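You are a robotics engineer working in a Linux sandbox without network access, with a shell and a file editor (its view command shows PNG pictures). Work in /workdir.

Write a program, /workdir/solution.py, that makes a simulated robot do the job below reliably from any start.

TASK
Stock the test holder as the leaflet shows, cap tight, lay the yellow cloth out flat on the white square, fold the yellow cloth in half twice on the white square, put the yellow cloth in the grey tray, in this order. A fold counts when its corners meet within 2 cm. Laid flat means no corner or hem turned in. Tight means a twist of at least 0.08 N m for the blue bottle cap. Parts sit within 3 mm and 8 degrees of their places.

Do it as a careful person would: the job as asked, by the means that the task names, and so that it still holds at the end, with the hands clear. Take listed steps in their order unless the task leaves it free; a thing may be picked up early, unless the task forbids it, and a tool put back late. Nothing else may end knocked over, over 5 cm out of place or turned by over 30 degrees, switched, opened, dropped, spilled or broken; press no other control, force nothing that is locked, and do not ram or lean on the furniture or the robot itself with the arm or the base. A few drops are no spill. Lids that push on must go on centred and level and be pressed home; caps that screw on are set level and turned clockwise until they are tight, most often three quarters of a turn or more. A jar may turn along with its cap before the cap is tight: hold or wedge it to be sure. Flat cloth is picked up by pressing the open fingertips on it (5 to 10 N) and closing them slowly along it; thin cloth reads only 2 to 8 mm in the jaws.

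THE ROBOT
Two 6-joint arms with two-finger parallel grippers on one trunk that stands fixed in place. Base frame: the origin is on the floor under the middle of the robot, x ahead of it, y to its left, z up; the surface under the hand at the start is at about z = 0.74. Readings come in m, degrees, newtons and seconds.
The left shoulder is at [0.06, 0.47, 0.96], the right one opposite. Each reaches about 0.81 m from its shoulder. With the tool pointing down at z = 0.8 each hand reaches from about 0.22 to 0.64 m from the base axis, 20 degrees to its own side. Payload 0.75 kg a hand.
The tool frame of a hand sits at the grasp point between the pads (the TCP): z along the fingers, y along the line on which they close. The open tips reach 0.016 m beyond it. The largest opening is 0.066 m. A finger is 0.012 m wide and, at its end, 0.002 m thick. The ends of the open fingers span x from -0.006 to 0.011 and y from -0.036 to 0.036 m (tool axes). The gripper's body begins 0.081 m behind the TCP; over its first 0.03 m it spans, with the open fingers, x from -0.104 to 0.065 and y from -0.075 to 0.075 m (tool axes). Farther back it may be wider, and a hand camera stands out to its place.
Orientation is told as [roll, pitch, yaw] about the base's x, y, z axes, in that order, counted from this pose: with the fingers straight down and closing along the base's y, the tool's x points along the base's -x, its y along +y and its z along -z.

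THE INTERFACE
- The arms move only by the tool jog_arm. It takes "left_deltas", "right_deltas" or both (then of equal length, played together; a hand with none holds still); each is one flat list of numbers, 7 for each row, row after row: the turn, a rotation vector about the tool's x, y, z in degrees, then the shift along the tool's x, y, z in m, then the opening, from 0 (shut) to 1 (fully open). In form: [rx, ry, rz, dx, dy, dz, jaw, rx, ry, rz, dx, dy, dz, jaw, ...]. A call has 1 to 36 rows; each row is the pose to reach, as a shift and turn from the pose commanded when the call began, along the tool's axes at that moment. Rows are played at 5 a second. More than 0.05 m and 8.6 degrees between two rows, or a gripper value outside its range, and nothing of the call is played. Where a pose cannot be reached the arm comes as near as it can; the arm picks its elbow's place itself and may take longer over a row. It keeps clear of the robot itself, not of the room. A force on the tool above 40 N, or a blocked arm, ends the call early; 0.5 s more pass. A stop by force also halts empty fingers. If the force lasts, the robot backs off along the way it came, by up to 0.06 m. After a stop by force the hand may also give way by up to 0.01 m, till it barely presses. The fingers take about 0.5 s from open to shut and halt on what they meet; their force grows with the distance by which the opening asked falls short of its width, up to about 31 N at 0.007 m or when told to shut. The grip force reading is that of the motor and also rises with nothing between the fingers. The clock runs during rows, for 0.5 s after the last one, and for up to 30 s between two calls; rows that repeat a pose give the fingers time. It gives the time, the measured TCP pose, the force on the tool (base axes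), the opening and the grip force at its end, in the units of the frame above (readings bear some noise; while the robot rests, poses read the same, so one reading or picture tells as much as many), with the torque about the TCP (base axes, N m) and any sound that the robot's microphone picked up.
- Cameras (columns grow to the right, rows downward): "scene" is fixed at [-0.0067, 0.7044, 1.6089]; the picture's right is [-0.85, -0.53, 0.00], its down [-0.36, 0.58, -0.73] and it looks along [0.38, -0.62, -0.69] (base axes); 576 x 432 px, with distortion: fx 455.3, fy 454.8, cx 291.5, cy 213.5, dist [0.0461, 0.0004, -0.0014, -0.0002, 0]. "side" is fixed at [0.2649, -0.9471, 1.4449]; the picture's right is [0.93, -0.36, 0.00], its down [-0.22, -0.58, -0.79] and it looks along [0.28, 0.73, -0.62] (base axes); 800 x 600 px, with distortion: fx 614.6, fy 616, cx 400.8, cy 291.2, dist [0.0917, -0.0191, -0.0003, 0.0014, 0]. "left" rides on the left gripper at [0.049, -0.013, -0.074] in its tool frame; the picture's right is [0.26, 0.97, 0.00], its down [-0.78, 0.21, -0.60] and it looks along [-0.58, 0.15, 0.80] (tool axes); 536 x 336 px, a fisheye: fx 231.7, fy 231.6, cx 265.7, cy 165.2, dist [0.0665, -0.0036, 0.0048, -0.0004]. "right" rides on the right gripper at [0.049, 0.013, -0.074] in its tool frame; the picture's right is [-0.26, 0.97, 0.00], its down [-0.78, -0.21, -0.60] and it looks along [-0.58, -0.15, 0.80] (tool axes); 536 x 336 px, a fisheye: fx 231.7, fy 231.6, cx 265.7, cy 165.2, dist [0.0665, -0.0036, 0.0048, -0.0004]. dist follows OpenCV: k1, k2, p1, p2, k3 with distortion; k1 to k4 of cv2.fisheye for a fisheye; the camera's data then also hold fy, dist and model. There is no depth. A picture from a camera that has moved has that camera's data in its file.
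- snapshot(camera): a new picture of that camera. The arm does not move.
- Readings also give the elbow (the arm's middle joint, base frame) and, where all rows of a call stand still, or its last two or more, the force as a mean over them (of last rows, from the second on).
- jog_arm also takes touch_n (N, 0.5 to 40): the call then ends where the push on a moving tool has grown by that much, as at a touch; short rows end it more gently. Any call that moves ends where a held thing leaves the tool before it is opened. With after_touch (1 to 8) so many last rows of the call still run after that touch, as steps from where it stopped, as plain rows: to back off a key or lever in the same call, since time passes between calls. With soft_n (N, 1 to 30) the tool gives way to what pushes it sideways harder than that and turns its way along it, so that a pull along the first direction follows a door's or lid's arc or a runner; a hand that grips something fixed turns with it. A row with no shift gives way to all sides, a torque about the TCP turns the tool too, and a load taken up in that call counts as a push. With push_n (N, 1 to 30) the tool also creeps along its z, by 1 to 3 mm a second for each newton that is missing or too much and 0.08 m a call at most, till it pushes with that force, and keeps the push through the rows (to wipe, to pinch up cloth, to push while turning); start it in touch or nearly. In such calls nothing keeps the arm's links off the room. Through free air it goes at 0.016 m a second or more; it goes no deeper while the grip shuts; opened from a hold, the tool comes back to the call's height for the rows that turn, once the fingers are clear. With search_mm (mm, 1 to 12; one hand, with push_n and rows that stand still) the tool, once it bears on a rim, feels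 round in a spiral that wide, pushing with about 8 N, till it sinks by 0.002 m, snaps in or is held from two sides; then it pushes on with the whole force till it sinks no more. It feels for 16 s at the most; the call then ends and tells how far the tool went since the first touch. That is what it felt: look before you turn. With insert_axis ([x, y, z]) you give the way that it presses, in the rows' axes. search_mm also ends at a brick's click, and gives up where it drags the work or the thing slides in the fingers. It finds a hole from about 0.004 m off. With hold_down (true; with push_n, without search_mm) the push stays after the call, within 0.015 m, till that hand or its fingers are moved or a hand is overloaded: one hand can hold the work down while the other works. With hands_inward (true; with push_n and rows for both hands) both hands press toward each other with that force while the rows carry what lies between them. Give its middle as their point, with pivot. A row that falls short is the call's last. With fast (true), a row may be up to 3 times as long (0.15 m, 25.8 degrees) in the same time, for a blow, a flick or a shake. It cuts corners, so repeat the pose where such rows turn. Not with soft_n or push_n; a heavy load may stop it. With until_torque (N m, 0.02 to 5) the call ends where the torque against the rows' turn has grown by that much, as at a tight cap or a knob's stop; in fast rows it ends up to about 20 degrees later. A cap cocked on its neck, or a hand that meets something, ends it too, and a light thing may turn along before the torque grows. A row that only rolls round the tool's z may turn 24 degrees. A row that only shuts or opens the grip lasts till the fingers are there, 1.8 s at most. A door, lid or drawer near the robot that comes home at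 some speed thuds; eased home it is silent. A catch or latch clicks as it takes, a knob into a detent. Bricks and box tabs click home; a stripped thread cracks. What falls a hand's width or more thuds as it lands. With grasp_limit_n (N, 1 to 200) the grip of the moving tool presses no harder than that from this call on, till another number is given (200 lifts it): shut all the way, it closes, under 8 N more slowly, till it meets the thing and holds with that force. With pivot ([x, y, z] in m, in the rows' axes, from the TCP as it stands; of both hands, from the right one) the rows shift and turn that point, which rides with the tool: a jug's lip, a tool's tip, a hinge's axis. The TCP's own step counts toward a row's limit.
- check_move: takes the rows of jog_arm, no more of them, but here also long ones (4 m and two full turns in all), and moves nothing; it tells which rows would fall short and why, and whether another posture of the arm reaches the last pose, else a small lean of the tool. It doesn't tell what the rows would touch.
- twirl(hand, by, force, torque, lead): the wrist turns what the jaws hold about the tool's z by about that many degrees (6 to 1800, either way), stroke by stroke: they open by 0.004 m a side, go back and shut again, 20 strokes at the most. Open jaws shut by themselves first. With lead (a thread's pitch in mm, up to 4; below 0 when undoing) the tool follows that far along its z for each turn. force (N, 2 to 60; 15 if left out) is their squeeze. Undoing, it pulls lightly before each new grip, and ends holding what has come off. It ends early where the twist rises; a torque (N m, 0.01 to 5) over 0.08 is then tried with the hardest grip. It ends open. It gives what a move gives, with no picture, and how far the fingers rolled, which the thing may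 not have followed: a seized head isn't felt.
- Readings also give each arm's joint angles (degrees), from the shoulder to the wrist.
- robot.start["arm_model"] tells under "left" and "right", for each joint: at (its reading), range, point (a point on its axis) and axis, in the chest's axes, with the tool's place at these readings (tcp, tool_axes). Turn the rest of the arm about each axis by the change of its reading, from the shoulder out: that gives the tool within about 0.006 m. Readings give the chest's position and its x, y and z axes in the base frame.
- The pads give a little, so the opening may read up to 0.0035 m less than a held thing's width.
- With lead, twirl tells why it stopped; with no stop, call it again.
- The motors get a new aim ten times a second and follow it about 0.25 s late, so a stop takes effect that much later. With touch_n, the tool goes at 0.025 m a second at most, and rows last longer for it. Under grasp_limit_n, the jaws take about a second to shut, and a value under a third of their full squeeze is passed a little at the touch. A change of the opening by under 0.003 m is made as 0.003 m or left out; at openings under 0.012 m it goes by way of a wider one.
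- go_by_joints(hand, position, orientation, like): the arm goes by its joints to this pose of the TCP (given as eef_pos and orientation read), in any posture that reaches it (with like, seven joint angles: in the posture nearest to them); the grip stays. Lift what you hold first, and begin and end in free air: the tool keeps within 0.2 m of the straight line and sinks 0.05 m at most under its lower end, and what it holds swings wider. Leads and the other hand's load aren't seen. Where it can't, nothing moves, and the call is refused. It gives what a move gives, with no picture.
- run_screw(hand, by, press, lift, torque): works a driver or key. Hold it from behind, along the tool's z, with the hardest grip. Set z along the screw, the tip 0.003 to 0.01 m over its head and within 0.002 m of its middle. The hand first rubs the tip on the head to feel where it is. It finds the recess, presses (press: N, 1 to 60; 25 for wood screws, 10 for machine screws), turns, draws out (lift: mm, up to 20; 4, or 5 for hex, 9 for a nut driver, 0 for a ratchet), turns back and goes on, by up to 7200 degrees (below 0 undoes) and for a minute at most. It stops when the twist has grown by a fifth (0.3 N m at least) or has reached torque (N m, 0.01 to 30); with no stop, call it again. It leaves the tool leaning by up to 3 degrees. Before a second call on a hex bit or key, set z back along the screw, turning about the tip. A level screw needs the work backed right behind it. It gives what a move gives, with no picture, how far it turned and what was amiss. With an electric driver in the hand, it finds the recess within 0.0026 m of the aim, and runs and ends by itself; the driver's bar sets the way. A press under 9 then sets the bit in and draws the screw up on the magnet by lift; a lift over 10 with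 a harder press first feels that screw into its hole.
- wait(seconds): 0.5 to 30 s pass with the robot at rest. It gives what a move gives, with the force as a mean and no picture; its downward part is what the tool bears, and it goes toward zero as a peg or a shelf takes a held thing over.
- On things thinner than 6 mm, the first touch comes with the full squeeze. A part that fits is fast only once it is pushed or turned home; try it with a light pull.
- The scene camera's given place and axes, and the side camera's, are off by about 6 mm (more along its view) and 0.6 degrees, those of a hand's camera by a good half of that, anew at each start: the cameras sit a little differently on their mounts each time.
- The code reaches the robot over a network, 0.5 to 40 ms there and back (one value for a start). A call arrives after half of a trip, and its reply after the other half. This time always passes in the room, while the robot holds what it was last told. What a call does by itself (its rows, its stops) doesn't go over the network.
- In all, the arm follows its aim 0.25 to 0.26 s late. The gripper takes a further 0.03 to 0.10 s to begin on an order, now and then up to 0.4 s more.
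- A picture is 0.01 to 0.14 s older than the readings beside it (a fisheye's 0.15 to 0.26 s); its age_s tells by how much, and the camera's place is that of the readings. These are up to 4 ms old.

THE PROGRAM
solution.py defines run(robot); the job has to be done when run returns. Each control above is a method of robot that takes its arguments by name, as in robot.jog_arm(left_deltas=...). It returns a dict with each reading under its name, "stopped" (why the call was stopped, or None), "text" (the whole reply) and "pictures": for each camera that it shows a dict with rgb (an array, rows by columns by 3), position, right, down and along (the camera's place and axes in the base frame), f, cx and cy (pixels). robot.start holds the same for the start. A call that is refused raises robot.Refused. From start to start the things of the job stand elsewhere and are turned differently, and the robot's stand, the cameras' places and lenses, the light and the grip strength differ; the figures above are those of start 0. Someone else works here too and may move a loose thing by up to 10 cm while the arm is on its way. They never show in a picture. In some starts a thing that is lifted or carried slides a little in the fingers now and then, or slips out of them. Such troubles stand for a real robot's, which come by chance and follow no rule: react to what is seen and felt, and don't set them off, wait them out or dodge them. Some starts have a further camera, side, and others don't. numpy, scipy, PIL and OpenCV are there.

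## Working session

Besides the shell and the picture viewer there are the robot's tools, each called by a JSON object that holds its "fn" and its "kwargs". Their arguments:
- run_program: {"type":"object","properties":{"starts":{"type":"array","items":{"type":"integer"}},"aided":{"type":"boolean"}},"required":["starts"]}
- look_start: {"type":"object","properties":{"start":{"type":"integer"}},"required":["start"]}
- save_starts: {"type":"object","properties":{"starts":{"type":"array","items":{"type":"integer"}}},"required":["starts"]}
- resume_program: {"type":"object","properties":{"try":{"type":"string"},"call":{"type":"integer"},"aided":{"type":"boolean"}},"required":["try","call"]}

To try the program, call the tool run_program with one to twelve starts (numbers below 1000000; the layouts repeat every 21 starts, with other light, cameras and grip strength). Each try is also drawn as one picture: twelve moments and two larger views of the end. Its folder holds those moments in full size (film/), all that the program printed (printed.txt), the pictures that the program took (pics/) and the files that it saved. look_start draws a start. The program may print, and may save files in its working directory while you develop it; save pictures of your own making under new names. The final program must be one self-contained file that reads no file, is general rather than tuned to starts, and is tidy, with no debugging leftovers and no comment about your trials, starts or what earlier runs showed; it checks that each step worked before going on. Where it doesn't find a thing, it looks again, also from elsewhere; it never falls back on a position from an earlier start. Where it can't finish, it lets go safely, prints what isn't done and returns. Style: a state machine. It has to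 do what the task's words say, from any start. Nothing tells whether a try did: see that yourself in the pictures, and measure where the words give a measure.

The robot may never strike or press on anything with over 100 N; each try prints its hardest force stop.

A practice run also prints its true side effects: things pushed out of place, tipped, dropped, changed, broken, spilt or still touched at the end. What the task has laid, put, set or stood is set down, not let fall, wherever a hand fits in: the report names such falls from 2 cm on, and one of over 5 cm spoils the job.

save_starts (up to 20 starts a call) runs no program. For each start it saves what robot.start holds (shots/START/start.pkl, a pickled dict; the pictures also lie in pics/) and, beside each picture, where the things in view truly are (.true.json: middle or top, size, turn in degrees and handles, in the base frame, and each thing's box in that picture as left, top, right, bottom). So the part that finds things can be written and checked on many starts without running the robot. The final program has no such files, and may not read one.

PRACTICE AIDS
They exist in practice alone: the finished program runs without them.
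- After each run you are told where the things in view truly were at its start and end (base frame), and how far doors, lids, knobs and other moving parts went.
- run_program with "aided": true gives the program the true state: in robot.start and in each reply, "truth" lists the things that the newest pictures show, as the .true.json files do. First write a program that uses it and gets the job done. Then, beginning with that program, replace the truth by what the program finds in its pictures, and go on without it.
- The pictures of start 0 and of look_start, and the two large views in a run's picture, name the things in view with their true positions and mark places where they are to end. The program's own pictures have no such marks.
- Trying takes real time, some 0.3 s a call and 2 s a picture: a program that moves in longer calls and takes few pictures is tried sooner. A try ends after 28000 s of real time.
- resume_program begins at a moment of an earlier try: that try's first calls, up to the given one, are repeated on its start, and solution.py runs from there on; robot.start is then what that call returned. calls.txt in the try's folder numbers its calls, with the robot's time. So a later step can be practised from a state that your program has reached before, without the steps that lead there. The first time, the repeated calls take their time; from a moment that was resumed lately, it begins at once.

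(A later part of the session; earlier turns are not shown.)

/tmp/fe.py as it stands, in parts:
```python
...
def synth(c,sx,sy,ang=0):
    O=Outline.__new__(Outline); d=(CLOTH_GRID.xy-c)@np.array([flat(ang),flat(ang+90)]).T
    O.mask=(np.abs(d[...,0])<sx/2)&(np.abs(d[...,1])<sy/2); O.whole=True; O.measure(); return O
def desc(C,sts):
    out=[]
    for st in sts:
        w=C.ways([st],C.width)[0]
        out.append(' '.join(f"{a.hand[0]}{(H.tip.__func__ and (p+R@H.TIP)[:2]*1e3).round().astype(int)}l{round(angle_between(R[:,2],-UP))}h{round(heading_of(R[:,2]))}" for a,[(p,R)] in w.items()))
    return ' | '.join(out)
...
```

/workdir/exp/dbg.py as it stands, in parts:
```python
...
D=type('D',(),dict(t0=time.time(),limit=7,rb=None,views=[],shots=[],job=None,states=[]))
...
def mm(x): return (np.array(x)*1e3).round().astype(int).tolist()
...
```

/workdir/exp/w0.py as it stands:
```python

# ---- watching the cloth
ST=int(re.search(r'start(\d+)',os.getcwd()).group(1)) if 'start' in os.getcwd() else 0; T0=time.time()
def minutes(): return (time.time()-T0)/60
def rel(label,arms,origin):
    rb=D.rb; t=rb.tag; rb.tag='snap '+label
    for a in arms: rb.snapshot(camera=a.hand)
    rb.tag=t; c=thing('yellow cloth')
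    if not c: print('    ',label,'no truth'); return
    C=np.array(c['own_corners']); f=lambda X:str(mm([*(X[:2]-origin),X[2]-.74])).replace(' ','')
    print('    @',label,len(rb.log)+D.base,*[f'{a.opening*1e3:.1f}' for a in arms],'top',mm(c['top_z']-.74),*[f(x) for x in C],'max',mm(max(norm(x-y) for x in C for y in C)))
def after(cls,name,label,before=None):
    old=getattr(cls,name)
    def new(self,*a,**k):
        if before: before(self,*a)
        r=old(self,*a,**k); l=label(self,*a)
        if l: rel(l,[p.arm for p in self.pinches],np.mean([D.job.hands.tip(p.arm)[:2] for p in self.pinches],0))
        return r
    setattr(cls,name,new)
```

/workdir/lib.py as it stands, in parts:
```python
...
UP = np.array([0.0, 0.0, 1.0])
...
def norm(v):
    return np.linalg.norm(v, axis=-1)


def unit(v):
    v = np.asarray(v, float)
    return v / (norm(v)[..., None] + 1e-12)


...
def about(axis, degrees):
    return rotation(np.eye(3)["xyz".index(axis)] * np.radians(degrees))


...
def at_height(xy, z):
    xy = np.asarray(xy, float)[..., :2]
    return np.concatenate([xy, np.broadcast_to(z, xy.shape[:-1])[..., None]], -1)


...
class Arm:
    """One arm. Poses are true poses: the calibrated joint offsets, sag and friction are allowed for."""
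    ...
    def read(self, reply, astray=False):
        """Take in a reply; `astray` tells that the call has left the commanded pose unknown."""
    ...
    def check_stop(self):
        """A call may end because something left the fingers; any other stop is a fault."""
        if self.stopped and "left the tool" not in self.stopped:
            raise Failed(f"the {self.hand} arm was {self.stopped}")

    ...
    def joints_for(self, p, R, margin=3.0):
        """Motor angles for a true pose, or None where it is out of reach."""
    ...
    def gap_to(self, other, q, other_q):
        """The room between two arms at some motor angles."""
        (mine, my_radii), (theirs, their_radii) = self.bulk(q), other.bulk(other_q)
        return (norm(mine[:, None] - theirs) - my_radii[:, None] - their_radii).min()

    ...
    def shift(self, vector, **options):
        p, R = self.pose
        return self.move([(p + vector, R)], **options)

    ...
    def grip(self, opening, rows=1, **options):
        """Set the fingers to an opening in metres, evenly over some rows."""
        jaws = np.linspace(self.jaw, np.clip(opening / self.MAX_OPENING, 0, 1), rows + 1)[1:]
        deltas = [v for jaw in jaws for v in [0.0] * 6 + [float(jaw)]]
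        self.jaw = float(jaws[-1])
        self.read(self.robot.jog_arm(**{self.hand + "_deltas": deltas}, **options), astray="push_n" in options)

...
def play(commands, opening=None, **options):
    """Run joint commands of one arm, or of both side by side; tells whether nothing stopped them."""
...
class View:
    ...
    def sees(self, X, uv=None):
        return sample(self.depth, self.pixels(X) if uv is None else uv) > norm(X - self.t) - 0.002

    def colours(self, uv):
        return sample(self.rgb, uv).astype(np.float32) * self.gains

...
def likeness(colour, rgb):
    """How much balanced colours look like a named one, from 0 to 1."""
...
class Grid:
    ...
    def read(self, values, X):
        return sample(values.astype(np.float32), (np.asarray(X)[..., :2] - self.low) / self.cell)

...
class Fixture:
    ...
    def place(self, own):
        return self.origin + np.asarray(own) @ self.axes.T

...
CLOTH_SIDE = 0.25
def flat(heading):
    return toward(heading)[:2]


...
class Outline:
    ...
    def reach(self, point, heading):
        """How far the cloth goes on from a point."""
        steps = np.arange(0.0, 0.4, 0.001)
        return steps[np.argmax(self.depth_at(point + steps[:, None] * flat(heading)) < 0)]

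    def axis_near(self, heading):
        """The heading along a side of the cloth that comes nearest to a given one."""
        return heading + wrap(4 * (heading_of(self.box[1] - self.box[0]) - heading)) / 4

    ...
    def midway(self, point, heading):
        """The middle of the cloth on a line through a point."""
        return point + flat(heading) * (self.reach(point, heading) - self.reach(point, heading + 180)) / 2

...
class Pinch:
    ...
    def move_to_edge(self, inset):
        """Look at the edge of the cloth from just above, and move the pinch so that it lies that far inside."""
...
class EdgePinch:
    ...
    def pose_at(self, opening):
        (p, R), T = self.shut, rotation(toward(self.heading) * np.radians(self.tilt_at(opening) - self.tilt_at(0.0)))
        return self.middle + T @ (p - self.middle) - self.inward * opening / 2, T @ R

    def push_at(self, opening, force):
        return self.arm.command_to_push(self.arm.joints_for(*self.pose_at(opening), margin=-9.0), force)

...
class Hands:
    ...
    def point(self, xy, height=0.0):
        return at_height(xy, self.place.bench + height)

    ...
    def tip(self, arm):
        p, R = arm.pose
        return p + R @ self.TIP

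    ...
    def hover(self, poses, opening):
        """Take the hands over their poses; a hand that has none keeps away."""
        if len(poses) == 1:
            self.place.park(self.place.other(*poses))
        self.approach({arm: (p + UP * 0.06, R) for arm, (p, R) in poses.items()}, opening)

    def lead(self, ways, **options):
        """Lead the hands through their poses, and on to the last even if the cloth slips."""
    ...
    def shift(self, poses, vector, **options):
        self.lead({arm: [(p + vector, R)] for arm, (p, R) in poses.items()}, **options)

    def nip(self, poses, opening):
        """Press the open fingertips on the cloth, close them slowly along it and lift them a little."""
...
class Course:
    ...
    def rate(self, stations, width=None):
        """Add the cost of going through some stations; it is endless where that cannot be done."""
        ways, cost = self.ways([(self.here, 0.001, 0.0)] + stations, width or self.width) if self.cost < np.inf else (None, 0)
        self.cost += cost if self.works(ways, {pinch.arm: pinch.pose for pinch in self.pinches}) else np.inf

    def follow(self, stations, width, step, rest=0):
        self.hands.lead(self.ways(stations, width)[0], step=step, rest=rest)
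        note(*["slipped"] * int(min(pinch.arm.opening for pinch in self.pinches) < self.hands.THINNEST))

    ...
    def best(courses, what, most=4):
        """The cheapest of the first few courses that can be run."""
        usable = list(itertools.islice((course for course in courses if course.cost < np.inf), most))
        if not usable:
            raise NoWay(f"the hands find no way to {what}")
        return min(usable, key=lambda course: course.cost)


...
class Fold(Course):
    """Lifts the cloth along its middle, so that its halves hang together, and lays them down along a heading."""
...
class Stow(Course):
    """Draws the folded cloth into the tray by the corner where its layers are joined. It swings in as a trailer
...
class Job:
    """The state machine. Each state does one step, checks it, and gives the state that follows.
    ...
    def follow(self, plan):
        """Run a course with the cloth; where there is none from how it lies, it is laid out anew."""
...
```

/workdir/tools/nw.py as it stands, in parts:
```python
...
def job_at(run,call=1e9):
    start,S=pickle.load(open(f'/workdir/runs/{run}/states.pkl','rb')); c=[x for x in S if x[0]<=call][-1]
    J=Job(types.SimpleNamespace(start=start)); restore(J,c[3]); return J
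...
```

```bash
cd /workdir; cat > exp/w3.py <<'EOF'
D.limit=12
P=dict(inside=0.028,outside=0.006,rinset=0.007,rspan=0.046,spread=0.004,up=0.012,ahead=0.012,tilt=14,hang=0.155,spare=0.06); Stow.ALL_LAYERS=0.001
class Hem(EdgePinch):
    INSIDE,OUTSIDE=P['inside'],P['outside']
    def look(self):
        edge=self.spot-self.inward[:2]*self.INSIDE
        view, steps, edges = self.hands.place.look(self.arm), np.arange(-0.025, 0.012, 0.0005), []
        for aside in np.linspace(-0.012, 0.012, 5):
            X = self.hands.point(edge, 0.001) + steps[:, None] * self.inward + aside * np.cross(UP, self.inward)
            pixels = view.pixels(X); seen = view.sees(X, pixels)
            first = np.argmax(seen & (likeness("cloth", view.colours(pixels)) > 0.5))
            edges += [steps[first]] * bool(first > 1 and seen[first - 2])
        print('   hem edge',mm(np.array(edges)))
        s=self.inward*np.clip(np.median(edges) if edges else 0,-.01,.01)
        self.spot,self.middle,self.shut=self.spot+s[:2],self.middle+s,(self.shut[0]+s,self.shut[1]); self.pose=self.pose_at(self.span)
    def close(self):
        hands,arm=self.hands,self.arm
        hands.shift({arm: self.pose}, UP * 0.006, step=0.015, opening=self.span)
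        play({arm: [self.push_at(self.span, -UP * self.PUSH)]})
        while True:
            openings = np.r_[np.linspace(arm.opening, 0.0, 2 + int(arm.opening / 0.004))[1:], 0.0]
            if play({arm: [self.push_at(opening, self.inward * self.DRAG - UP * self.PUSH) for opening in openings]}, 0.0): break
            arm.check_stop(); arm.jaw = arm.opening / arm.MAX_OPENING
        arm.grip(0.0, rows=2)
        print("   shut", mm(hands.tip(arm) - hands.point(self.spot)), arm.opening, arm.squeeze)
        hands.shift({arm:self.shut},UP*0.006,step=0.006)
class Fold2(Course):
    def __init__(self,hands,pinches,turn,edge,spare):
        super().__init__(hands,pinches,turn); self.way=flat(0)
        self.end,self.middle=edge-self.way*0.02,edge-self.way*CLOTH_SIDE/4
        start=self.end-self.way*(0.105+spare); u,a=P['up'],P['ahead']
        self.rise=[(self.here,0.03,0.0,0,0),(self.here,P['hang'],0.0,u,0),(start,P['hang'],1.0,u,0)]
        self.fall=[(start+self.way*.005,0.127,1.0,u,0),(self.end-self.way*.02,.024,1.0,0,a),(self.end,0.01,1.0,0,a)]
        self.leave=[(self.end+self.way*x,h,1.0,0,a) for x,h in ((0.01,.01),(.024,.01),(.024,.06))]
        self.rate(self.rise+self.fall+self.leave)
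    def ways(self,stations,width):
        hands, ways, worst = self.hands, {pinch.arm: [] for pinch in self.pinches}, 0.0
        for (xy, height, share,*more), pinch in itertools.product(stations, self.pinches):
            left=isinstance(pinch,Hem); u,a=more if more and left else (0,0)
            aside = about("z", self.turn * share) @ at_height(unit(pinch.spot - self.here), 0.0) * width / 2
            cost, pose = hands.pose(pinch.arm, hands.point(xy+self.way*a, height+u) + aside, pinch.heading + self.turn * share, True, pinch.least_lean, pinch.sense*P['tilt'] if left else 0)
            if pose is None: return None, np.inf
            ways[pinch.arm].append(pose); worst = max(worst, cost)
        return ways, worst
    @classmethod
    def plan(cls,hands,outline):
        x=hands.place.square.origin[0]; along=outline.axis_near(0); L,R=hands.place.arms
        spot=outline.midway(outline.centre+flat(along+90)*(outline.reach(outline.centre,along+90)-0.025),along)
        edge=spot+flat(along+90)*(outline.reach(spot,along+90)-0.003)
        pairs=[(Hem(hands,L,edge,along-90,side),Fold.pairs(hands,outline,0.0,(24,lean))[0][1]) for lean in (36,44,52) for side in (90,-90)]
        print([(round(a.cost,1),round(b.cost,1)) for a,b in pairs])
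        return cls.best((cls(hands,pair,-along,np.array([x+ahead,outline.centre[1]-P['inside']/2]),spare) for ahead,spare in ((0.03,P['spare']),(0.015,0.05),(0,0.04)) for pair in pairs if pair[0].pose and pair[1].pose),'fold again',1)
    def run(self):
        hands=self.hands; hem,nip=self.pinches; arms=[p.arm for p in self.pinches]
        hands.hover({p.arm:p.pose for p in self.pinches},P['rspan']); hands.shift({p.arm:p.pose for p in self.pinches},UP*0.025)
        D.rb.tag='snap edge'; hem.look(); D.rb.tag='x'; hem.close(); rel('hem',arms[:1],self.here)
        D.rb.tag='snap edge'; nip.move_to_edge(P['rinset']); D.rb.tag='x'; hands.nip({nip.arm:nip.pose},P['rspan'])
        width=norm(hem.spot-nip.spot)+P['spread']
        self.follow(self.rise[:1],width,0.02); rel('low',arms,self.here)
        self.follow(self.rise[1:],width,0.02,rest=3); rel('hang',arms,self.rise[-1][0])
        self.follow(self.fall,width,0.018); rel('down',arms,self.end)
        hands.lead(self.ways(self.leave[:1],width)[0],opening=0.02); hands.lead(self.ways(self.leave[1:],width)[0],step=0.012); rel('left',arms,self.end)
Fold.second=classmethod(lambda cls,h,o:Fold2.plan(h,o))
after(Stow,'follow',lambda s,st,*a:'carried' if st is s.carry else 'rise' if st is s.rise else None)
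def _stop(self): print('SPREAD'); return None
_stop.__name__='spread'; Job.spread=_stop
def _check(self): print('STOWED',minutes()); return None
_check.__name__='check_holder'; Job.check_holder=_check
def _choose(self): return self.inspect_cloth
_choose.__name__='choose_part'; Job.choose_part=_choose; Job.stocked=property(lambda s:bool(s.place.goals))
EOF
cat tools/build.py; cat exp/dbg.py; cat /tmp/fe.py; cat tools/nw.py; cat runs/058_start38/out.txt | cut -c1-220
```

```text
"""build.py: lib.py only; build.py dev [files]: solution.py with the harness; build.py final: the clean program"""
import sys,glob,re
txt=''.join(open(p).read() for p in sorted(glob.glob('/workdir/src/[a-y]_*.py')))
open('/workdir/lib.py','w').write(txt+'\n\ndef note(*a,**k):\n    if a and VERBOSE: print("   ",*a)\nVERBOSE=False\n')
if len(sys.argv)>1:
    if sys.argv[1]=='final': txt=re.sub(r'^ *note\(.*\n','',txt,flags=re.M)
    else: txt+=''.join(open(a).read() for a in ['/workdir/exp/dbg.py']+sys.argv[2:])
    compile(txt,'solution.py','exec')
    open('/workdir/solution.py','w').write(txt)


# ---- dev harness
import pickle, traceback, os, re, sys, time
np.set_printoptions(precision=3,suppress=True,linewidth=190,legacy='1.25') if int(np.__version__.split('.')[0])>1 else np.set_printoptions(precision=3,suppress=True,linewidth=190)
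class Rec:
    def __init__(s,robot):
        s._r=robot; s.start=robot.start; s.Refused=robot.Refused; s.log=[]; s.tag=''; s.things={}; s.t=0; s.see(robot.start)
    def see(s,r):
        s.t=r.get('t',s.t)
        if r.get('truth') and r.get('pictures'): s.truth=r['truth']
    def __getattr__(s,name):
        if name=='truth': return None
        f=getattr(s._r,name)
        def call(**kw):
            if time.time()-D.t0>60*D.limit: print('TIME LIMIT'); raise KeyboardInterrupt
            try: r=f(**kw)
            except s.Refused as e:
                s.log.append((name,kw,{'refused':str(e)},s.tag)); raise
            q=dict(r); q['pictures']={c:{k:(cv2.imencode('.png',v)[1] if k=='rgb' else v) for k,v in p.items()} for c,p in r.get('pictures',{}).items()}
            if name!='snapshot' and not q['pictures']: q.pop('truth',None)
            s.see(r); s.log.append((name,kw,q,s.tag)); return r
        return call
    def save(s): pickle.dump((s.start,s.log),open('log.pkl','wb'))
D=type('D',(),dict(t0=time.time(),limit=7,rb=None,views=[],shots=[],job=None,states=[]))
def thing(name):
    r=[t for t in D.rb.truth or [] if t['name']==name]
    return r[0] if r else None
def mm(x): return (np.array(x)*1e3).round().astype(int).tolist()
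def cloth_truth():
    c=thing('yellow cloth')
    if not c: return None
    C=np.array(c['own_corners']); d=sorted(norm(C[i]-C[j]) for i in range(4) for j in range(i)); e=sorted(norm((C[i]-C[j])[:2]) for i in range(4) for j in range(i))
    return 'open',c['lies_open'],'top',mm(c['top_z']-.74),'d3',mm(d),'dxy',mm(e),'z',mm(C[:,2]-.74)
def snapshot_job(job):
    """all that is needed to go on from here in a resumed run"""
    W=job.place; b=lambda x:(x.shape.name,x.foot,x.axis)
    return dict(x=W.estimate.x,cov=W.estimate.cov,bench=W.bench,clutter=W.clutter.astype(np.float16),heap=W.heap.astype(np.float16),bare=W.bare,fix=[(k.origin,k.axes) for k in (W.holder,W.tray,W.square)],
        loose=[b(x) for x in W.loose],seated=[W.goals.index(g) for g in W.seated],jaws=[a.jaw for a in W.arms],touches=[list(a.touches) for a in W.arms],commands=[(a.command,a.astray) for a in W.arms],tried=list(job.spreading.tried),sp={k:v for k,v in job.spreading.__dict__.items() if isinstance(v,(int,bool,str))},
        job={k:getattr(job,k) for k in ('cap_tight','stowed','folds','surveys','misses','cloth_looks','cloth_at')})
def restore(job,c):
    W=job.place; W.estimate.x,W.estimate.cov=c['x'],c['cov']; W.calibrated=True
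    for a in W.arms: a.offsets=W.estimate[a.hand+' joints']
    for a,t in zip(W.arms,c.get('touches',[[],[]])): a.touches=list(t)
    W.bench,W.clutter,W.heap,W.bare=c['bench'],c['clutter'].astype(float),c['heap'].astype(float),c['bare']
    W.holder,W.tray,W.square=[k(*v) for k,v in zip((Holder,Tray,Square),c['fix'])]
    W.loose=[Body({s.name:s for s in GRIP_HEIGHT}[n],f_,a_) for n,f_,a_ in c['loose']]
    W.goals=W.holder.stock(); W.seated=[W.goals[k] for k in c['seated']]
    job.__dict__.update(c['job']); job.spreading=Spreading(job.hands); job.spreading.tried=list(c['tried']); job.spreading.__dict__.update(c.get('sp',{}))
def note(*a,views=None,state=None,fault=None,survey=None,carry=None,course=None,outline=None,job=None,snap=None):
    rb=D.rb
    if a: print('     ',*a)
    if views: D.views=views
    if state:
        rb.tag=state.__name__; J=state.__self__
        if rb.tag in ('choose_part','inspect_cloth','survey') and J.spreading:
            D.states.append((len(rb.log)+D.base,round(rb.t,1),rb.tag,snapshot_job(J)))
    if fault: print('FAULT',len(rb.log)+D.base,[(a.hand[0],a.stopped[:70]) for a in D.job.place.arms if a.stopped]); (isinstance(fault,Failed) or traceback.print_exc(file=sys.stdout))
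    if fault and not isinstance(fault,Failed): raise KeyboardInterrupt
    if survey:
        W=survey.place; print(len(rb.log)+D.base,rb.t,'SURVEY bench',round(W.bench,4),'sq',mm(W.square.origin[:2]),'aim',mm(survey.spreading.aim),'tray',mm(W.tray.origin[:2]),'seated',len(W.seated),' '.join(f"{b.shape.name}{mm(b.middle)}{round(angle_between(b.axis,UP)) or ''}" for b in W.loose).replace(', ',','))
    if carry:
        T=carry.transfer; print(len(rb.log)+D.base,rb.t,T.part.shape.name,T.arm.hand,mm(T.part.middle),'direct' if T.target is D.job.goal else mm(T.target.middle),'lean',[round(angle_between(x[1][:,2],-UP)) for x in (T.pick,T.place)],'askew',round(abs(90-angle_between(T.part.axis,T.pick[1][:,1]))))
    if course:
        C=course; print('  ',type(C).__name__,round(C.cost,1),[(p.arm.hand[0],mm(p.spot),round(wrap(p.heading))) for p in C.pinches],'turn',round(C.turn),'way',getattr(C,'way',''))
        if D.shots: D.shots[-1]['marks']+=[(p.spot,p.heading) for p in C.pinches]
    if snap: t=rb.tag; rb.tag='snap'; rb.snapshot(camera=snap.hand); rb.tag=t
    if outline:
        O=outline; a=O.axis_near(0); W=job.place
        print(len(rb.log)+D.base,rb.t,'CLOTH',O.folds(False),round(O.share,2),'' if O.whole else 'PART',mm(O.centre),round(a),mm(O.widths(a)),mm(O.widths(a+90)),'gaps',mm(O.gaps),'sq',mm(np.abs(W.square.own(at_height(O.box,0))[:,:2]).max()),'tray',mm(np.abs(W.tray.own(at_height(O.box,0))[:,:2]).max()),'\n    true',*cloth_truth() or '')
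        g=CLOTH_GRID; tot=np.zeros(g.shape+(3,)); w=np.zeros(g.shape)
        for v in D.views:
            seen,rgb=g.look(v,W.bench+.003); k=(0.3/norm(at_height(g.xy[seen],.74)-v.t))**8; tot[seen]+=rgb*k[:,None]; w[seen]+=k
        D.shots.append(dict(im=np.clip(tot/(w[...,None]+1e-9),0,255).astype(np.uint8),border=O.border,centre=O.centre,area=O.share,true=thing('yellow cloth'),call=len(rb.log)+D.base,marks=[],mask=O.mask))
    if state and os.path.exists('/workdir/exp/stop.txt'):
        try: stop=eval(open('/workdir/exp/stop.txt').read() or 'False',dict(globals(),J=state.__self__,S=state.__name__,t=rb.t))
        except Exception: stop=False
        if stop: print('STOPPED'); raise KeyboardInterrupt
def run(robot):
    sys.stdout=open('out.txt','w',buffering=1); D.rb=rb=Rec(robot); D.base=0; st=int(re.search(r'start(\d+)',os.getcwd()).group(1))
    try:
        if robot.start['t']>1:
            import glob
            for f in sorted(glob.glob(f'/workdir/runs/*_start{st}/states.pkl'),reverse=True):
                start,S=pickle.load(open(f,'rb')); m=[x for x in S if abs(x[1]-robot.start['t'])<0.06]
                if m: break
            D.base,_,name,c=m[0]; rb.start=start; D.job=job=Job(rb); restore(job,c); r=rb.wait(seconds=0.5)
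            for a,j,(cmd,astray) in zip(job.place.arms,c['jaws'],c['commands']): a.read(r); a.jaw,a.command,a.astray=j,cmd,astray
            print('RESUMED',f,name); first=getattr(job,name); survey=job.survey
            def once():
                del job.survey
                if "EXP" not in globals(): return first
                try: return EXP(job)
                except Exception: traceback.print_exc(file=sys.stdout)
            once.__self__=job; job.survey=once
        else: D.job=job=Job(rb)
        job.run()
    except BaseException: traceback.print_exc(file=sys.stdout,limit=0 if isinstance(sys.exc_info()[1],KeyboardInterrupt) else None)
    finally:
        print('END',len(rb.log)+D.base,rb.t); rb.save(); pickle.dump(D.shots,open('shots.pkl','wb')); pickle.dump((dict(rb.start),D.states),open('states.pkl','wb'))
import sys; sys.path.insert(0,'/workdir/tools')
from nw import *
import lib
def synth(c,sx,sy,ang=0):
    O=Outline.__new__(Outline); d=(CLOTH_GRID.xy-c)@np.array([flat(ang),flat(ang+90)]).T
    O.mask=(np.abs(d[...,0])<sx/2)&(np.abs(d[...,1])<sy/2); O.whole=True; O.measure(); return O
def desc(C,sts):
    out=[]
    for st in sts:
        w=C.ways([st],C.width)[0]
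        out.append(' '.join(f"{a.hand[0]}{(H.tip.__func__ and (p+R@H.TIP)[:2]*1e3).round().astype(int)}l{round(angle_between(R[:,2],-UP))}h{round(heading_of(R[:,2]))}" for a,[(p,R)] in w.items()))
    return ' | '.join(out)
for run in sys.argv[1:]:
    J=job_at(run); W=J.place; H=J.hands; W.heap[:]=0; W.loose=[]
    print('==',run,'sq',W.square.origin[:2].round(3),'aim',J.spreading.aim.round(3),'tray',W.tray.origin[:2].round(3),round(heading_of(W.tray.axes[:,0])))
    try:
        t=time.time(); F=Fold.first(H,synth(J.spreading.aim,.258,.258)); print(' F1',round(F.cost,1),round(time.time()-t,1),[round(wrap(p.heading)) for p in F.pinches],'over',round((W.square.origin[1]-.15-(F.end[1]-.023))*1e3),desc(F,[F.rise[-1],F.leave[1]]))
        t=time.time(); G=Fold.second(H,synth(F.middle+[0,.003],.258,.134)); print(' F2',round(G.cost,1),round(time.time()-t,1),desc(G,[(G.here,0,0),G.rise[-1],G.leave[1]]))
        t=time.time(); S=Stow.plan(H,synth(G.middle,.132,.134)); print(' S',round(S.cost,1),round(time.time()-t,1),round(S.pinches[0].heading),'end facing',round(-45+S.turn*S.fall[0][2]),[(x[0]*1e3).round().astype(int).tolist() for x in S.carry[::2]],desc(S,[S.rise[0],S.leave[0]]))
    except NoWay as e: print('  ',e)
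"""workplaces and views from runs of the new harness"""
import sys; sys.path.insert(0,'/workdir/tools')
from dev import *
import lib
src=open('/workdir/exp/dbg.py').read(); exec(src[src.index('def restore'):src.index('def note')])
def job_at(run,call=1e9):
    start,S=pickle.load(open(f'/workdir/runs/{run}/states.pkl','rb')); c=[x for x in S if x[0]<=call][-1]
    J=Job(types.SimpleNamespace(start=start)); restore(J,c[3]); return J
def all_views(run,J=None):
    J=J or job_at(run); s,log=load(run); W=J.place; A={a.hand:a for a in W.arms}
    return J,views_of(log,A,{a.hand:W.cameras[a] for a in W.arms}),log
def truth_of(v,name): return [t for t in v.truth or [] if t['name']==name]
RESUMED /workdir/runs/055_start38/states.pkl inspect_cloth
250 398.3 CLOTH 1 0.53  [425, 123] 0 [267, 261, 263] [129, 127, 127] gaps [4, 7, 2, 6] sq 135 tray 642 
    true open 0.52 top 7 d3 [7, 8, 250, 256, 257, 263] dxy [6, 7, 250, 256, 257, 263] z [5, 3, 1, 3]
   Fold 2.5 [('l', [426, 177], -90), ('r', [426, 70], 90)] turn 0 way [1. 0.]
      edge [-9.5 -9.5 -9.  -9.  -9. ]
      edge [-12.5 -12.5 -12.5 -12.5 -12.5]
   pressed [0, 0, 3]
   dragged [4, -13, 4]
    @ dragged 261 46.2 top 13 [139,51,5] [-110,59,3] [-123,57,1] [133,51,3] max 262
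      edge [ -9.5  -9.5  -9.5  -9.5 -10. ]
      took 0.046 [('l', 0.0019), ('r', 0.0019)]
    @ low 272 1.9 1.9 top 49 [114,43,3] [-94,47,3] [-101,58,1] [111,52,6] max 216
    @ hang 275 1.9 1.9 top 160 [44,21,28] [6,42,42] [5,56,27] [22,38,33] max 52
    @ down 278 1.9 1.9 top 29 [-107,23,1] [-99,49,3] [-106,61,1] [-101,34,1] max 38
294 448.1 CLOTH None 0.28  [386, 118] 0 [133, 137, 132] [126, 137, 125] gaps [16, 25, 12, 3] sq 109 tray 639 
    true open 0.27 top 32 d3 [13, 14, 17, 26, 29, 36] dxy [13, 14, 17, 26, 29, 36] z [1, 3, 1, 1]
SPREAD
END 294 448.1
```

```bash
cd /workdir; python3 tools/build.py dev exp/w0.py exp/w3.py; cat > /tmp/fe3.py <<'EOF'
import sys; sys.argv=sys.argv[:1]
exec(open('/tmp/fe.py').read().split('for run in')[0])
s=open('/workdir/exp/w3.py').read(); exec(s[s.index('P=dict'):s.index('Fold.second=')])
J=job_at('055_start38',240); W=J.place; H=J.hands; W.heap[:]=0; W.loose=[]
G=Fold2.plan(H,synth(np.array([.425,.123]),.263,.128)); print(G.cost,[p.heading for p in G.pinches],desc(G,[(G.here,0,0),G.rise[-1],G.leave[1]]))
print(Arm.gap_to(*W.arms,*(p.arm.joints_for(*p.pose) for p in G.pinches)))
EOF
python3 /tmp/fe3.py
```

```text
[(np.float64(0.0), np.float64(0.6)), (np.float64(0.3), np.float64(0.6)), (np.float64(0.0), np.float64(0.9)), (np.float64(0.3), np.float64(0.9)), (np.float64(0.0), np.float64(1.3)), (np.float64(0.3), np.float64(1.3))]
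2.110222744369753 [0.0, 90.0] l[425 157]l14h-78 r[425  68]l45h90 | l[273 153]l16h-60 r[273  65]l46h90 | l[474 153]l17h-57 r[462  65]l45h90
0.02261102144587878
```

{"fn": "resume_program", "kwargs": {"try": "055_start38", "call": 235, "aided": true}}

```text
start 38: the program ran to its end; ended at 452 s after 59 calls; force stops 0; side effects: none; picture: runs/059_start38/film.png
truly, at the start (base frame, m): cleaner bottle middle [0.572, -0.107, 0.776], turned 79.0 degrees; black loupe middle [0.518, -0.3, 0.755], turned -3.0 degrees; orange brush middle [0.579, -0.196, 0.745], turned -164.0 degrees; green test cell middle [0.571, -0.294, 0.765], turned 42.0 degrees; green test cell middle [0.657, -0.187, 0.765], turned -159.0 degrees; green test cell middle [0.662, -0.395, 0.765], turned -113.0 degrees; blue bottle cap middle [0.62, -0.387, 0.747], turned -159.0 degrees; yellow cloth middle [0.33, -0.18, 0.76], its own corners [[0.309, -0.111, 0.741], [0.261, -0.184, 0.741], [0.305, -0.255, 0.741], [0.412, -0.165, 0.74]], 26% lying open; white square top [0.435, 0.09, 0.74], turned -90.0 degrees; grey tray top [0.341, -0.456, 0.743], turned -91.0 degrees; grey tray middle [0.341, -0.456, 0.751], turned -91.0 degrees; green safe speaker middle [0.347, -0.586, 0.756], turned -90.0 degrees; silver power switch middle [0.305, -0.586, 0.757], turned -90.0 degrees; green safe speaker middle [0.347, -0.622, 0.756], turned -90.0 degrees; silver power switch middle [0.305, -0.622, 0.757], turned -90.0 degrees; white parts board middle [0.325, -0.64, 0.747], turned -90.0 degrees
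truly, at the end (base frame, m): cleaner bottle middle [0.572, -0.107, 0.776], turned 79.0 degrees; black loupe middle [0.518, -0.3, 0.755], turned -3.0 degrees; orange brush middle [0.579, -0.196, 0.745], turned -164.0 degrees; green test cell middle [0.571, -0.294, 0.765], turned 42.0 degrees; green test cell middle [0.657, -0.187, 0.765], turned -159.0 degrees; green test cell middle [0.662, -0.395, 0.765], turned -113.0 degrees; blue bottle cap middle [0.62, -0.387, 0.747], turned -159.0 degrees; yellow cloth middle [0.399, 0.105, 0.747], its own corners [[0.359, 0.179, 0.741], [0.346, 0.182, 0.744], [0.31, 0.123, 0.741], [0.352, 0.149, 0.741]], 27% lying open; white square top [0.435, 0.09, 0.74], turned -90.0 degrees; grey tray top [0.341, -0.456, 0.743], turned -91.0 degrees; blue t-shirt middle [0.505, 0.417, 0.757], its own corners (two of the hem, then the upper outer ends) [[0.349, 0.239, 0.767], [0.602, 0.361, 0.796], [0.644, 0.41, 0.799], [0.304, 0.541, 0.744]], the middle of its top edge [0.587, 0.537, 0.757], 30% lying open
```

```bash
cd /workdir; cat runs/059_start38/out.txt | cut -c1-220; cat tools/sn.py; python3 tools/sn.py 059_start38 3 lr 0:9 190
```

```text
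RESUMED /workdir/runs/055_start38/states.pkl inspect_cloth
250 398.2 CLOTH 1 0.52  [425, 123] 0 [268, 262, 264] [128, 127, 126] gaps [4, 6, 2, 6] sq 135 tray 642 
    true open 0.52 top 7 d3 [7, 8, 250, 256, 257, 263] dxy [6, 7, 250, 256, 257, 263] z [5, 3, 1, 3]
[(0.0, 0.6), (0.3, 0.6), (0.0, 0.9), (0.3, 0.9), (0.0, 1.3), (0.3, 1.3)]
   Fold2 2.1 [('l', [426, 156], 0), ('r', [426, 70], 90)] turn 0 way [1. 0.]
   hem edge [-4, -4, -4, -4, -3]
   shut [1, 11, 1] 0.0087 19.6
    @ hem 261 2.1 top 20 [123,76,1] [-84,91,1] [-117,73,1] [132,62,4] max 249
      edge [10.5 11.  11.5 11.5 11.5]
      took 0.046 [('r', 0.0025)]
    @ low 271 2.1 2.5 top 44 [117,74,1] [-83,76,1] [-106,57,1] [120,52,1] max 226
    @ hang 274 2.1 2.5 top 170 [52,71,51] [-19,74,88] [-20,30,24] [39,45,44] max 87
    @ down 277 2.1 2.5 top 26 [-79,70,1] [-85,75,2] [-129,18,1] [-87,41,1] max 72
    @ left 281 20.1 20.5 top 30 [-79,70,1] [-92,73,4] [-128,14,1] [-86,40,1] max 74
294 452.3 CLOTH None 0.28  [389, 112] 0 [125, 155, 137] [104, 135, 115] gaps [30, 20, 25, 31] sq 123 tray 639 
    true open 0.27 top 30 d3 [14, 31, 34, 49, 69, 74] dxy [13, 31, 34, 49, 69, 74] z [1, 4, 1, 1]
SPREAD
END 294 452.3
"""sn.py run cols cam [a:b] [zoom]: the snapshots tagged snap, centred on the left fingertips"""
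import sys; sys.path.insert(0,'/workdir/tools')
from nw import *
run,cols,cams=sys.argv[1],int(sys.argv[2]),sys.argv[3]; half=float(sys.argv[5]) if len(sys.argv)>5 else 0.06
s,log=pickle.load(open(f'/workdir/runs/{run}/log.pkl','rb')); ims=[];L=[]; W=int(min(440,1760/cols)); H=W*3//4; who=sys.argv[6] if len(sys.argv)>6 else 'left'
sn=[(k,kw,r,tag) for k,(nm,kw,r,tag) in enumerate(log) if nm=='snapshot' and tag.startswith('snap') and kw['camera'][0] in cams]
for k,kw,r,tag in eval(f'sn[{sys.argv[4] if len(sys.argv)>4 else ":"}]'):
    p=r['pictures'][kw['camera']]; im=cv2.imdecode(p['rgb'],1)[...,::-1]; who=kw["camera"] if len(sys.argv)<=6 else who; q=[x[2] for x in log[:k+1] if who+'_eef_pos' in x[2]][-1]
    c=np.array(q[who+'_eef_pos'])+from_angles(q[who+'_orientation'])[:,2]*0.016
    X=(c-p['position'])@np.stack([p['right'],p['down'],p['along']],1); u,v=Lens(p).pixels(X); h=half/norm(X)*p['f']; z=W/2/h
    im=cv2.warpAffine(im,np.array([[z,0,W/2-z*u],[0,z,H/2-z*v]]),(W,H),flags=cv2.INTER_CUBIC)
    ims.append(np.ascontiguousarray(im)); L.append(f"{k+1} {kw['camera'][0]} {tag[5:]}")
mont(ims,cols,'/workdir/view/b.png',labels=L)
```

View /workdir/view/b.png

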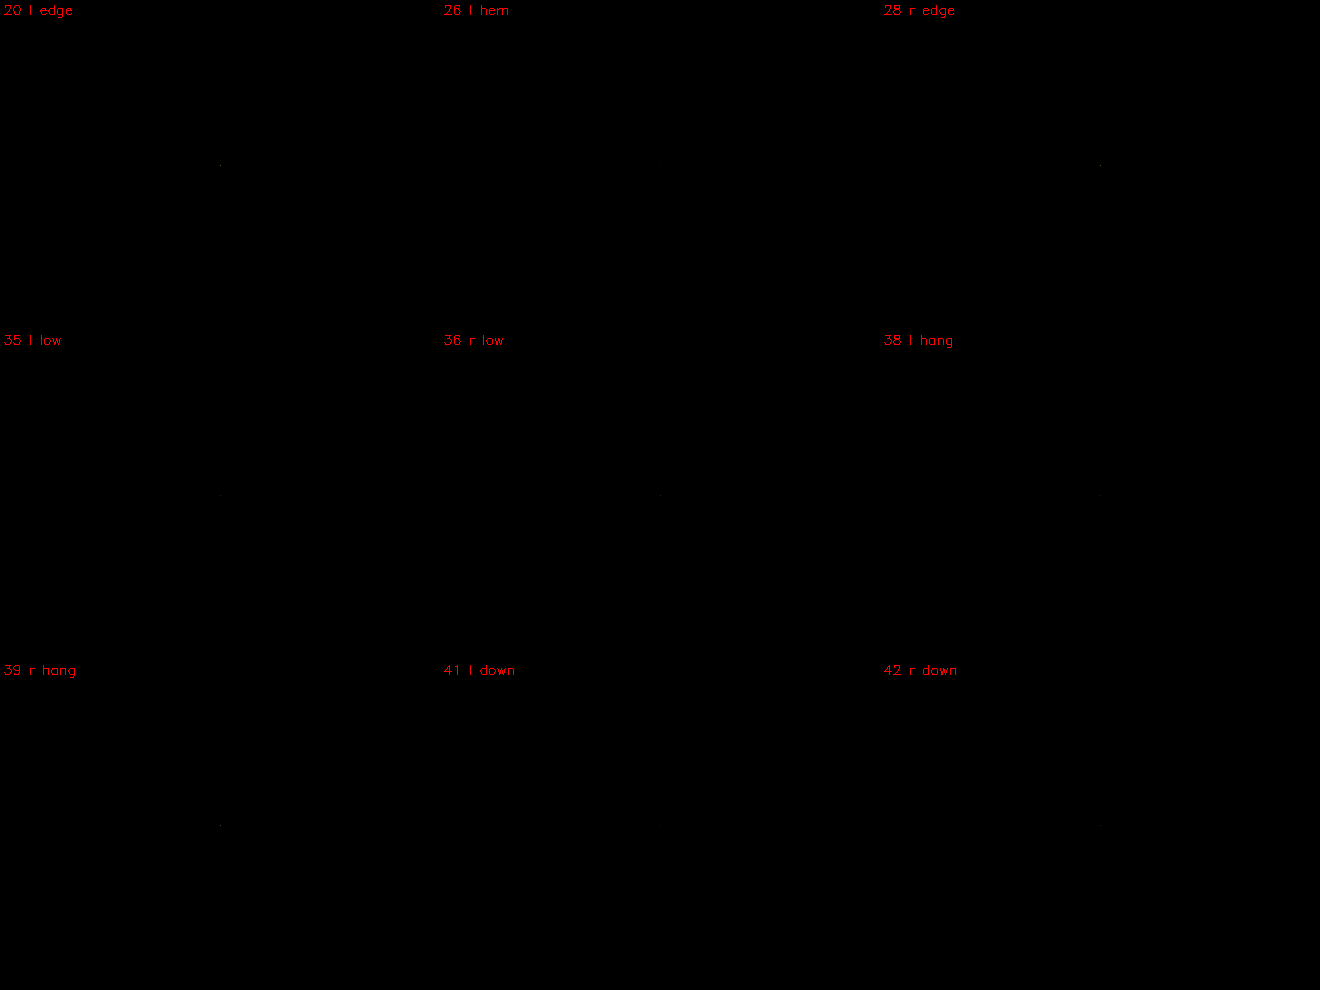

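```bash
cd /workdir; python3 tools/sn.py 059_start38 3 lr 0:9 0.085
```

```text
(no output)
```

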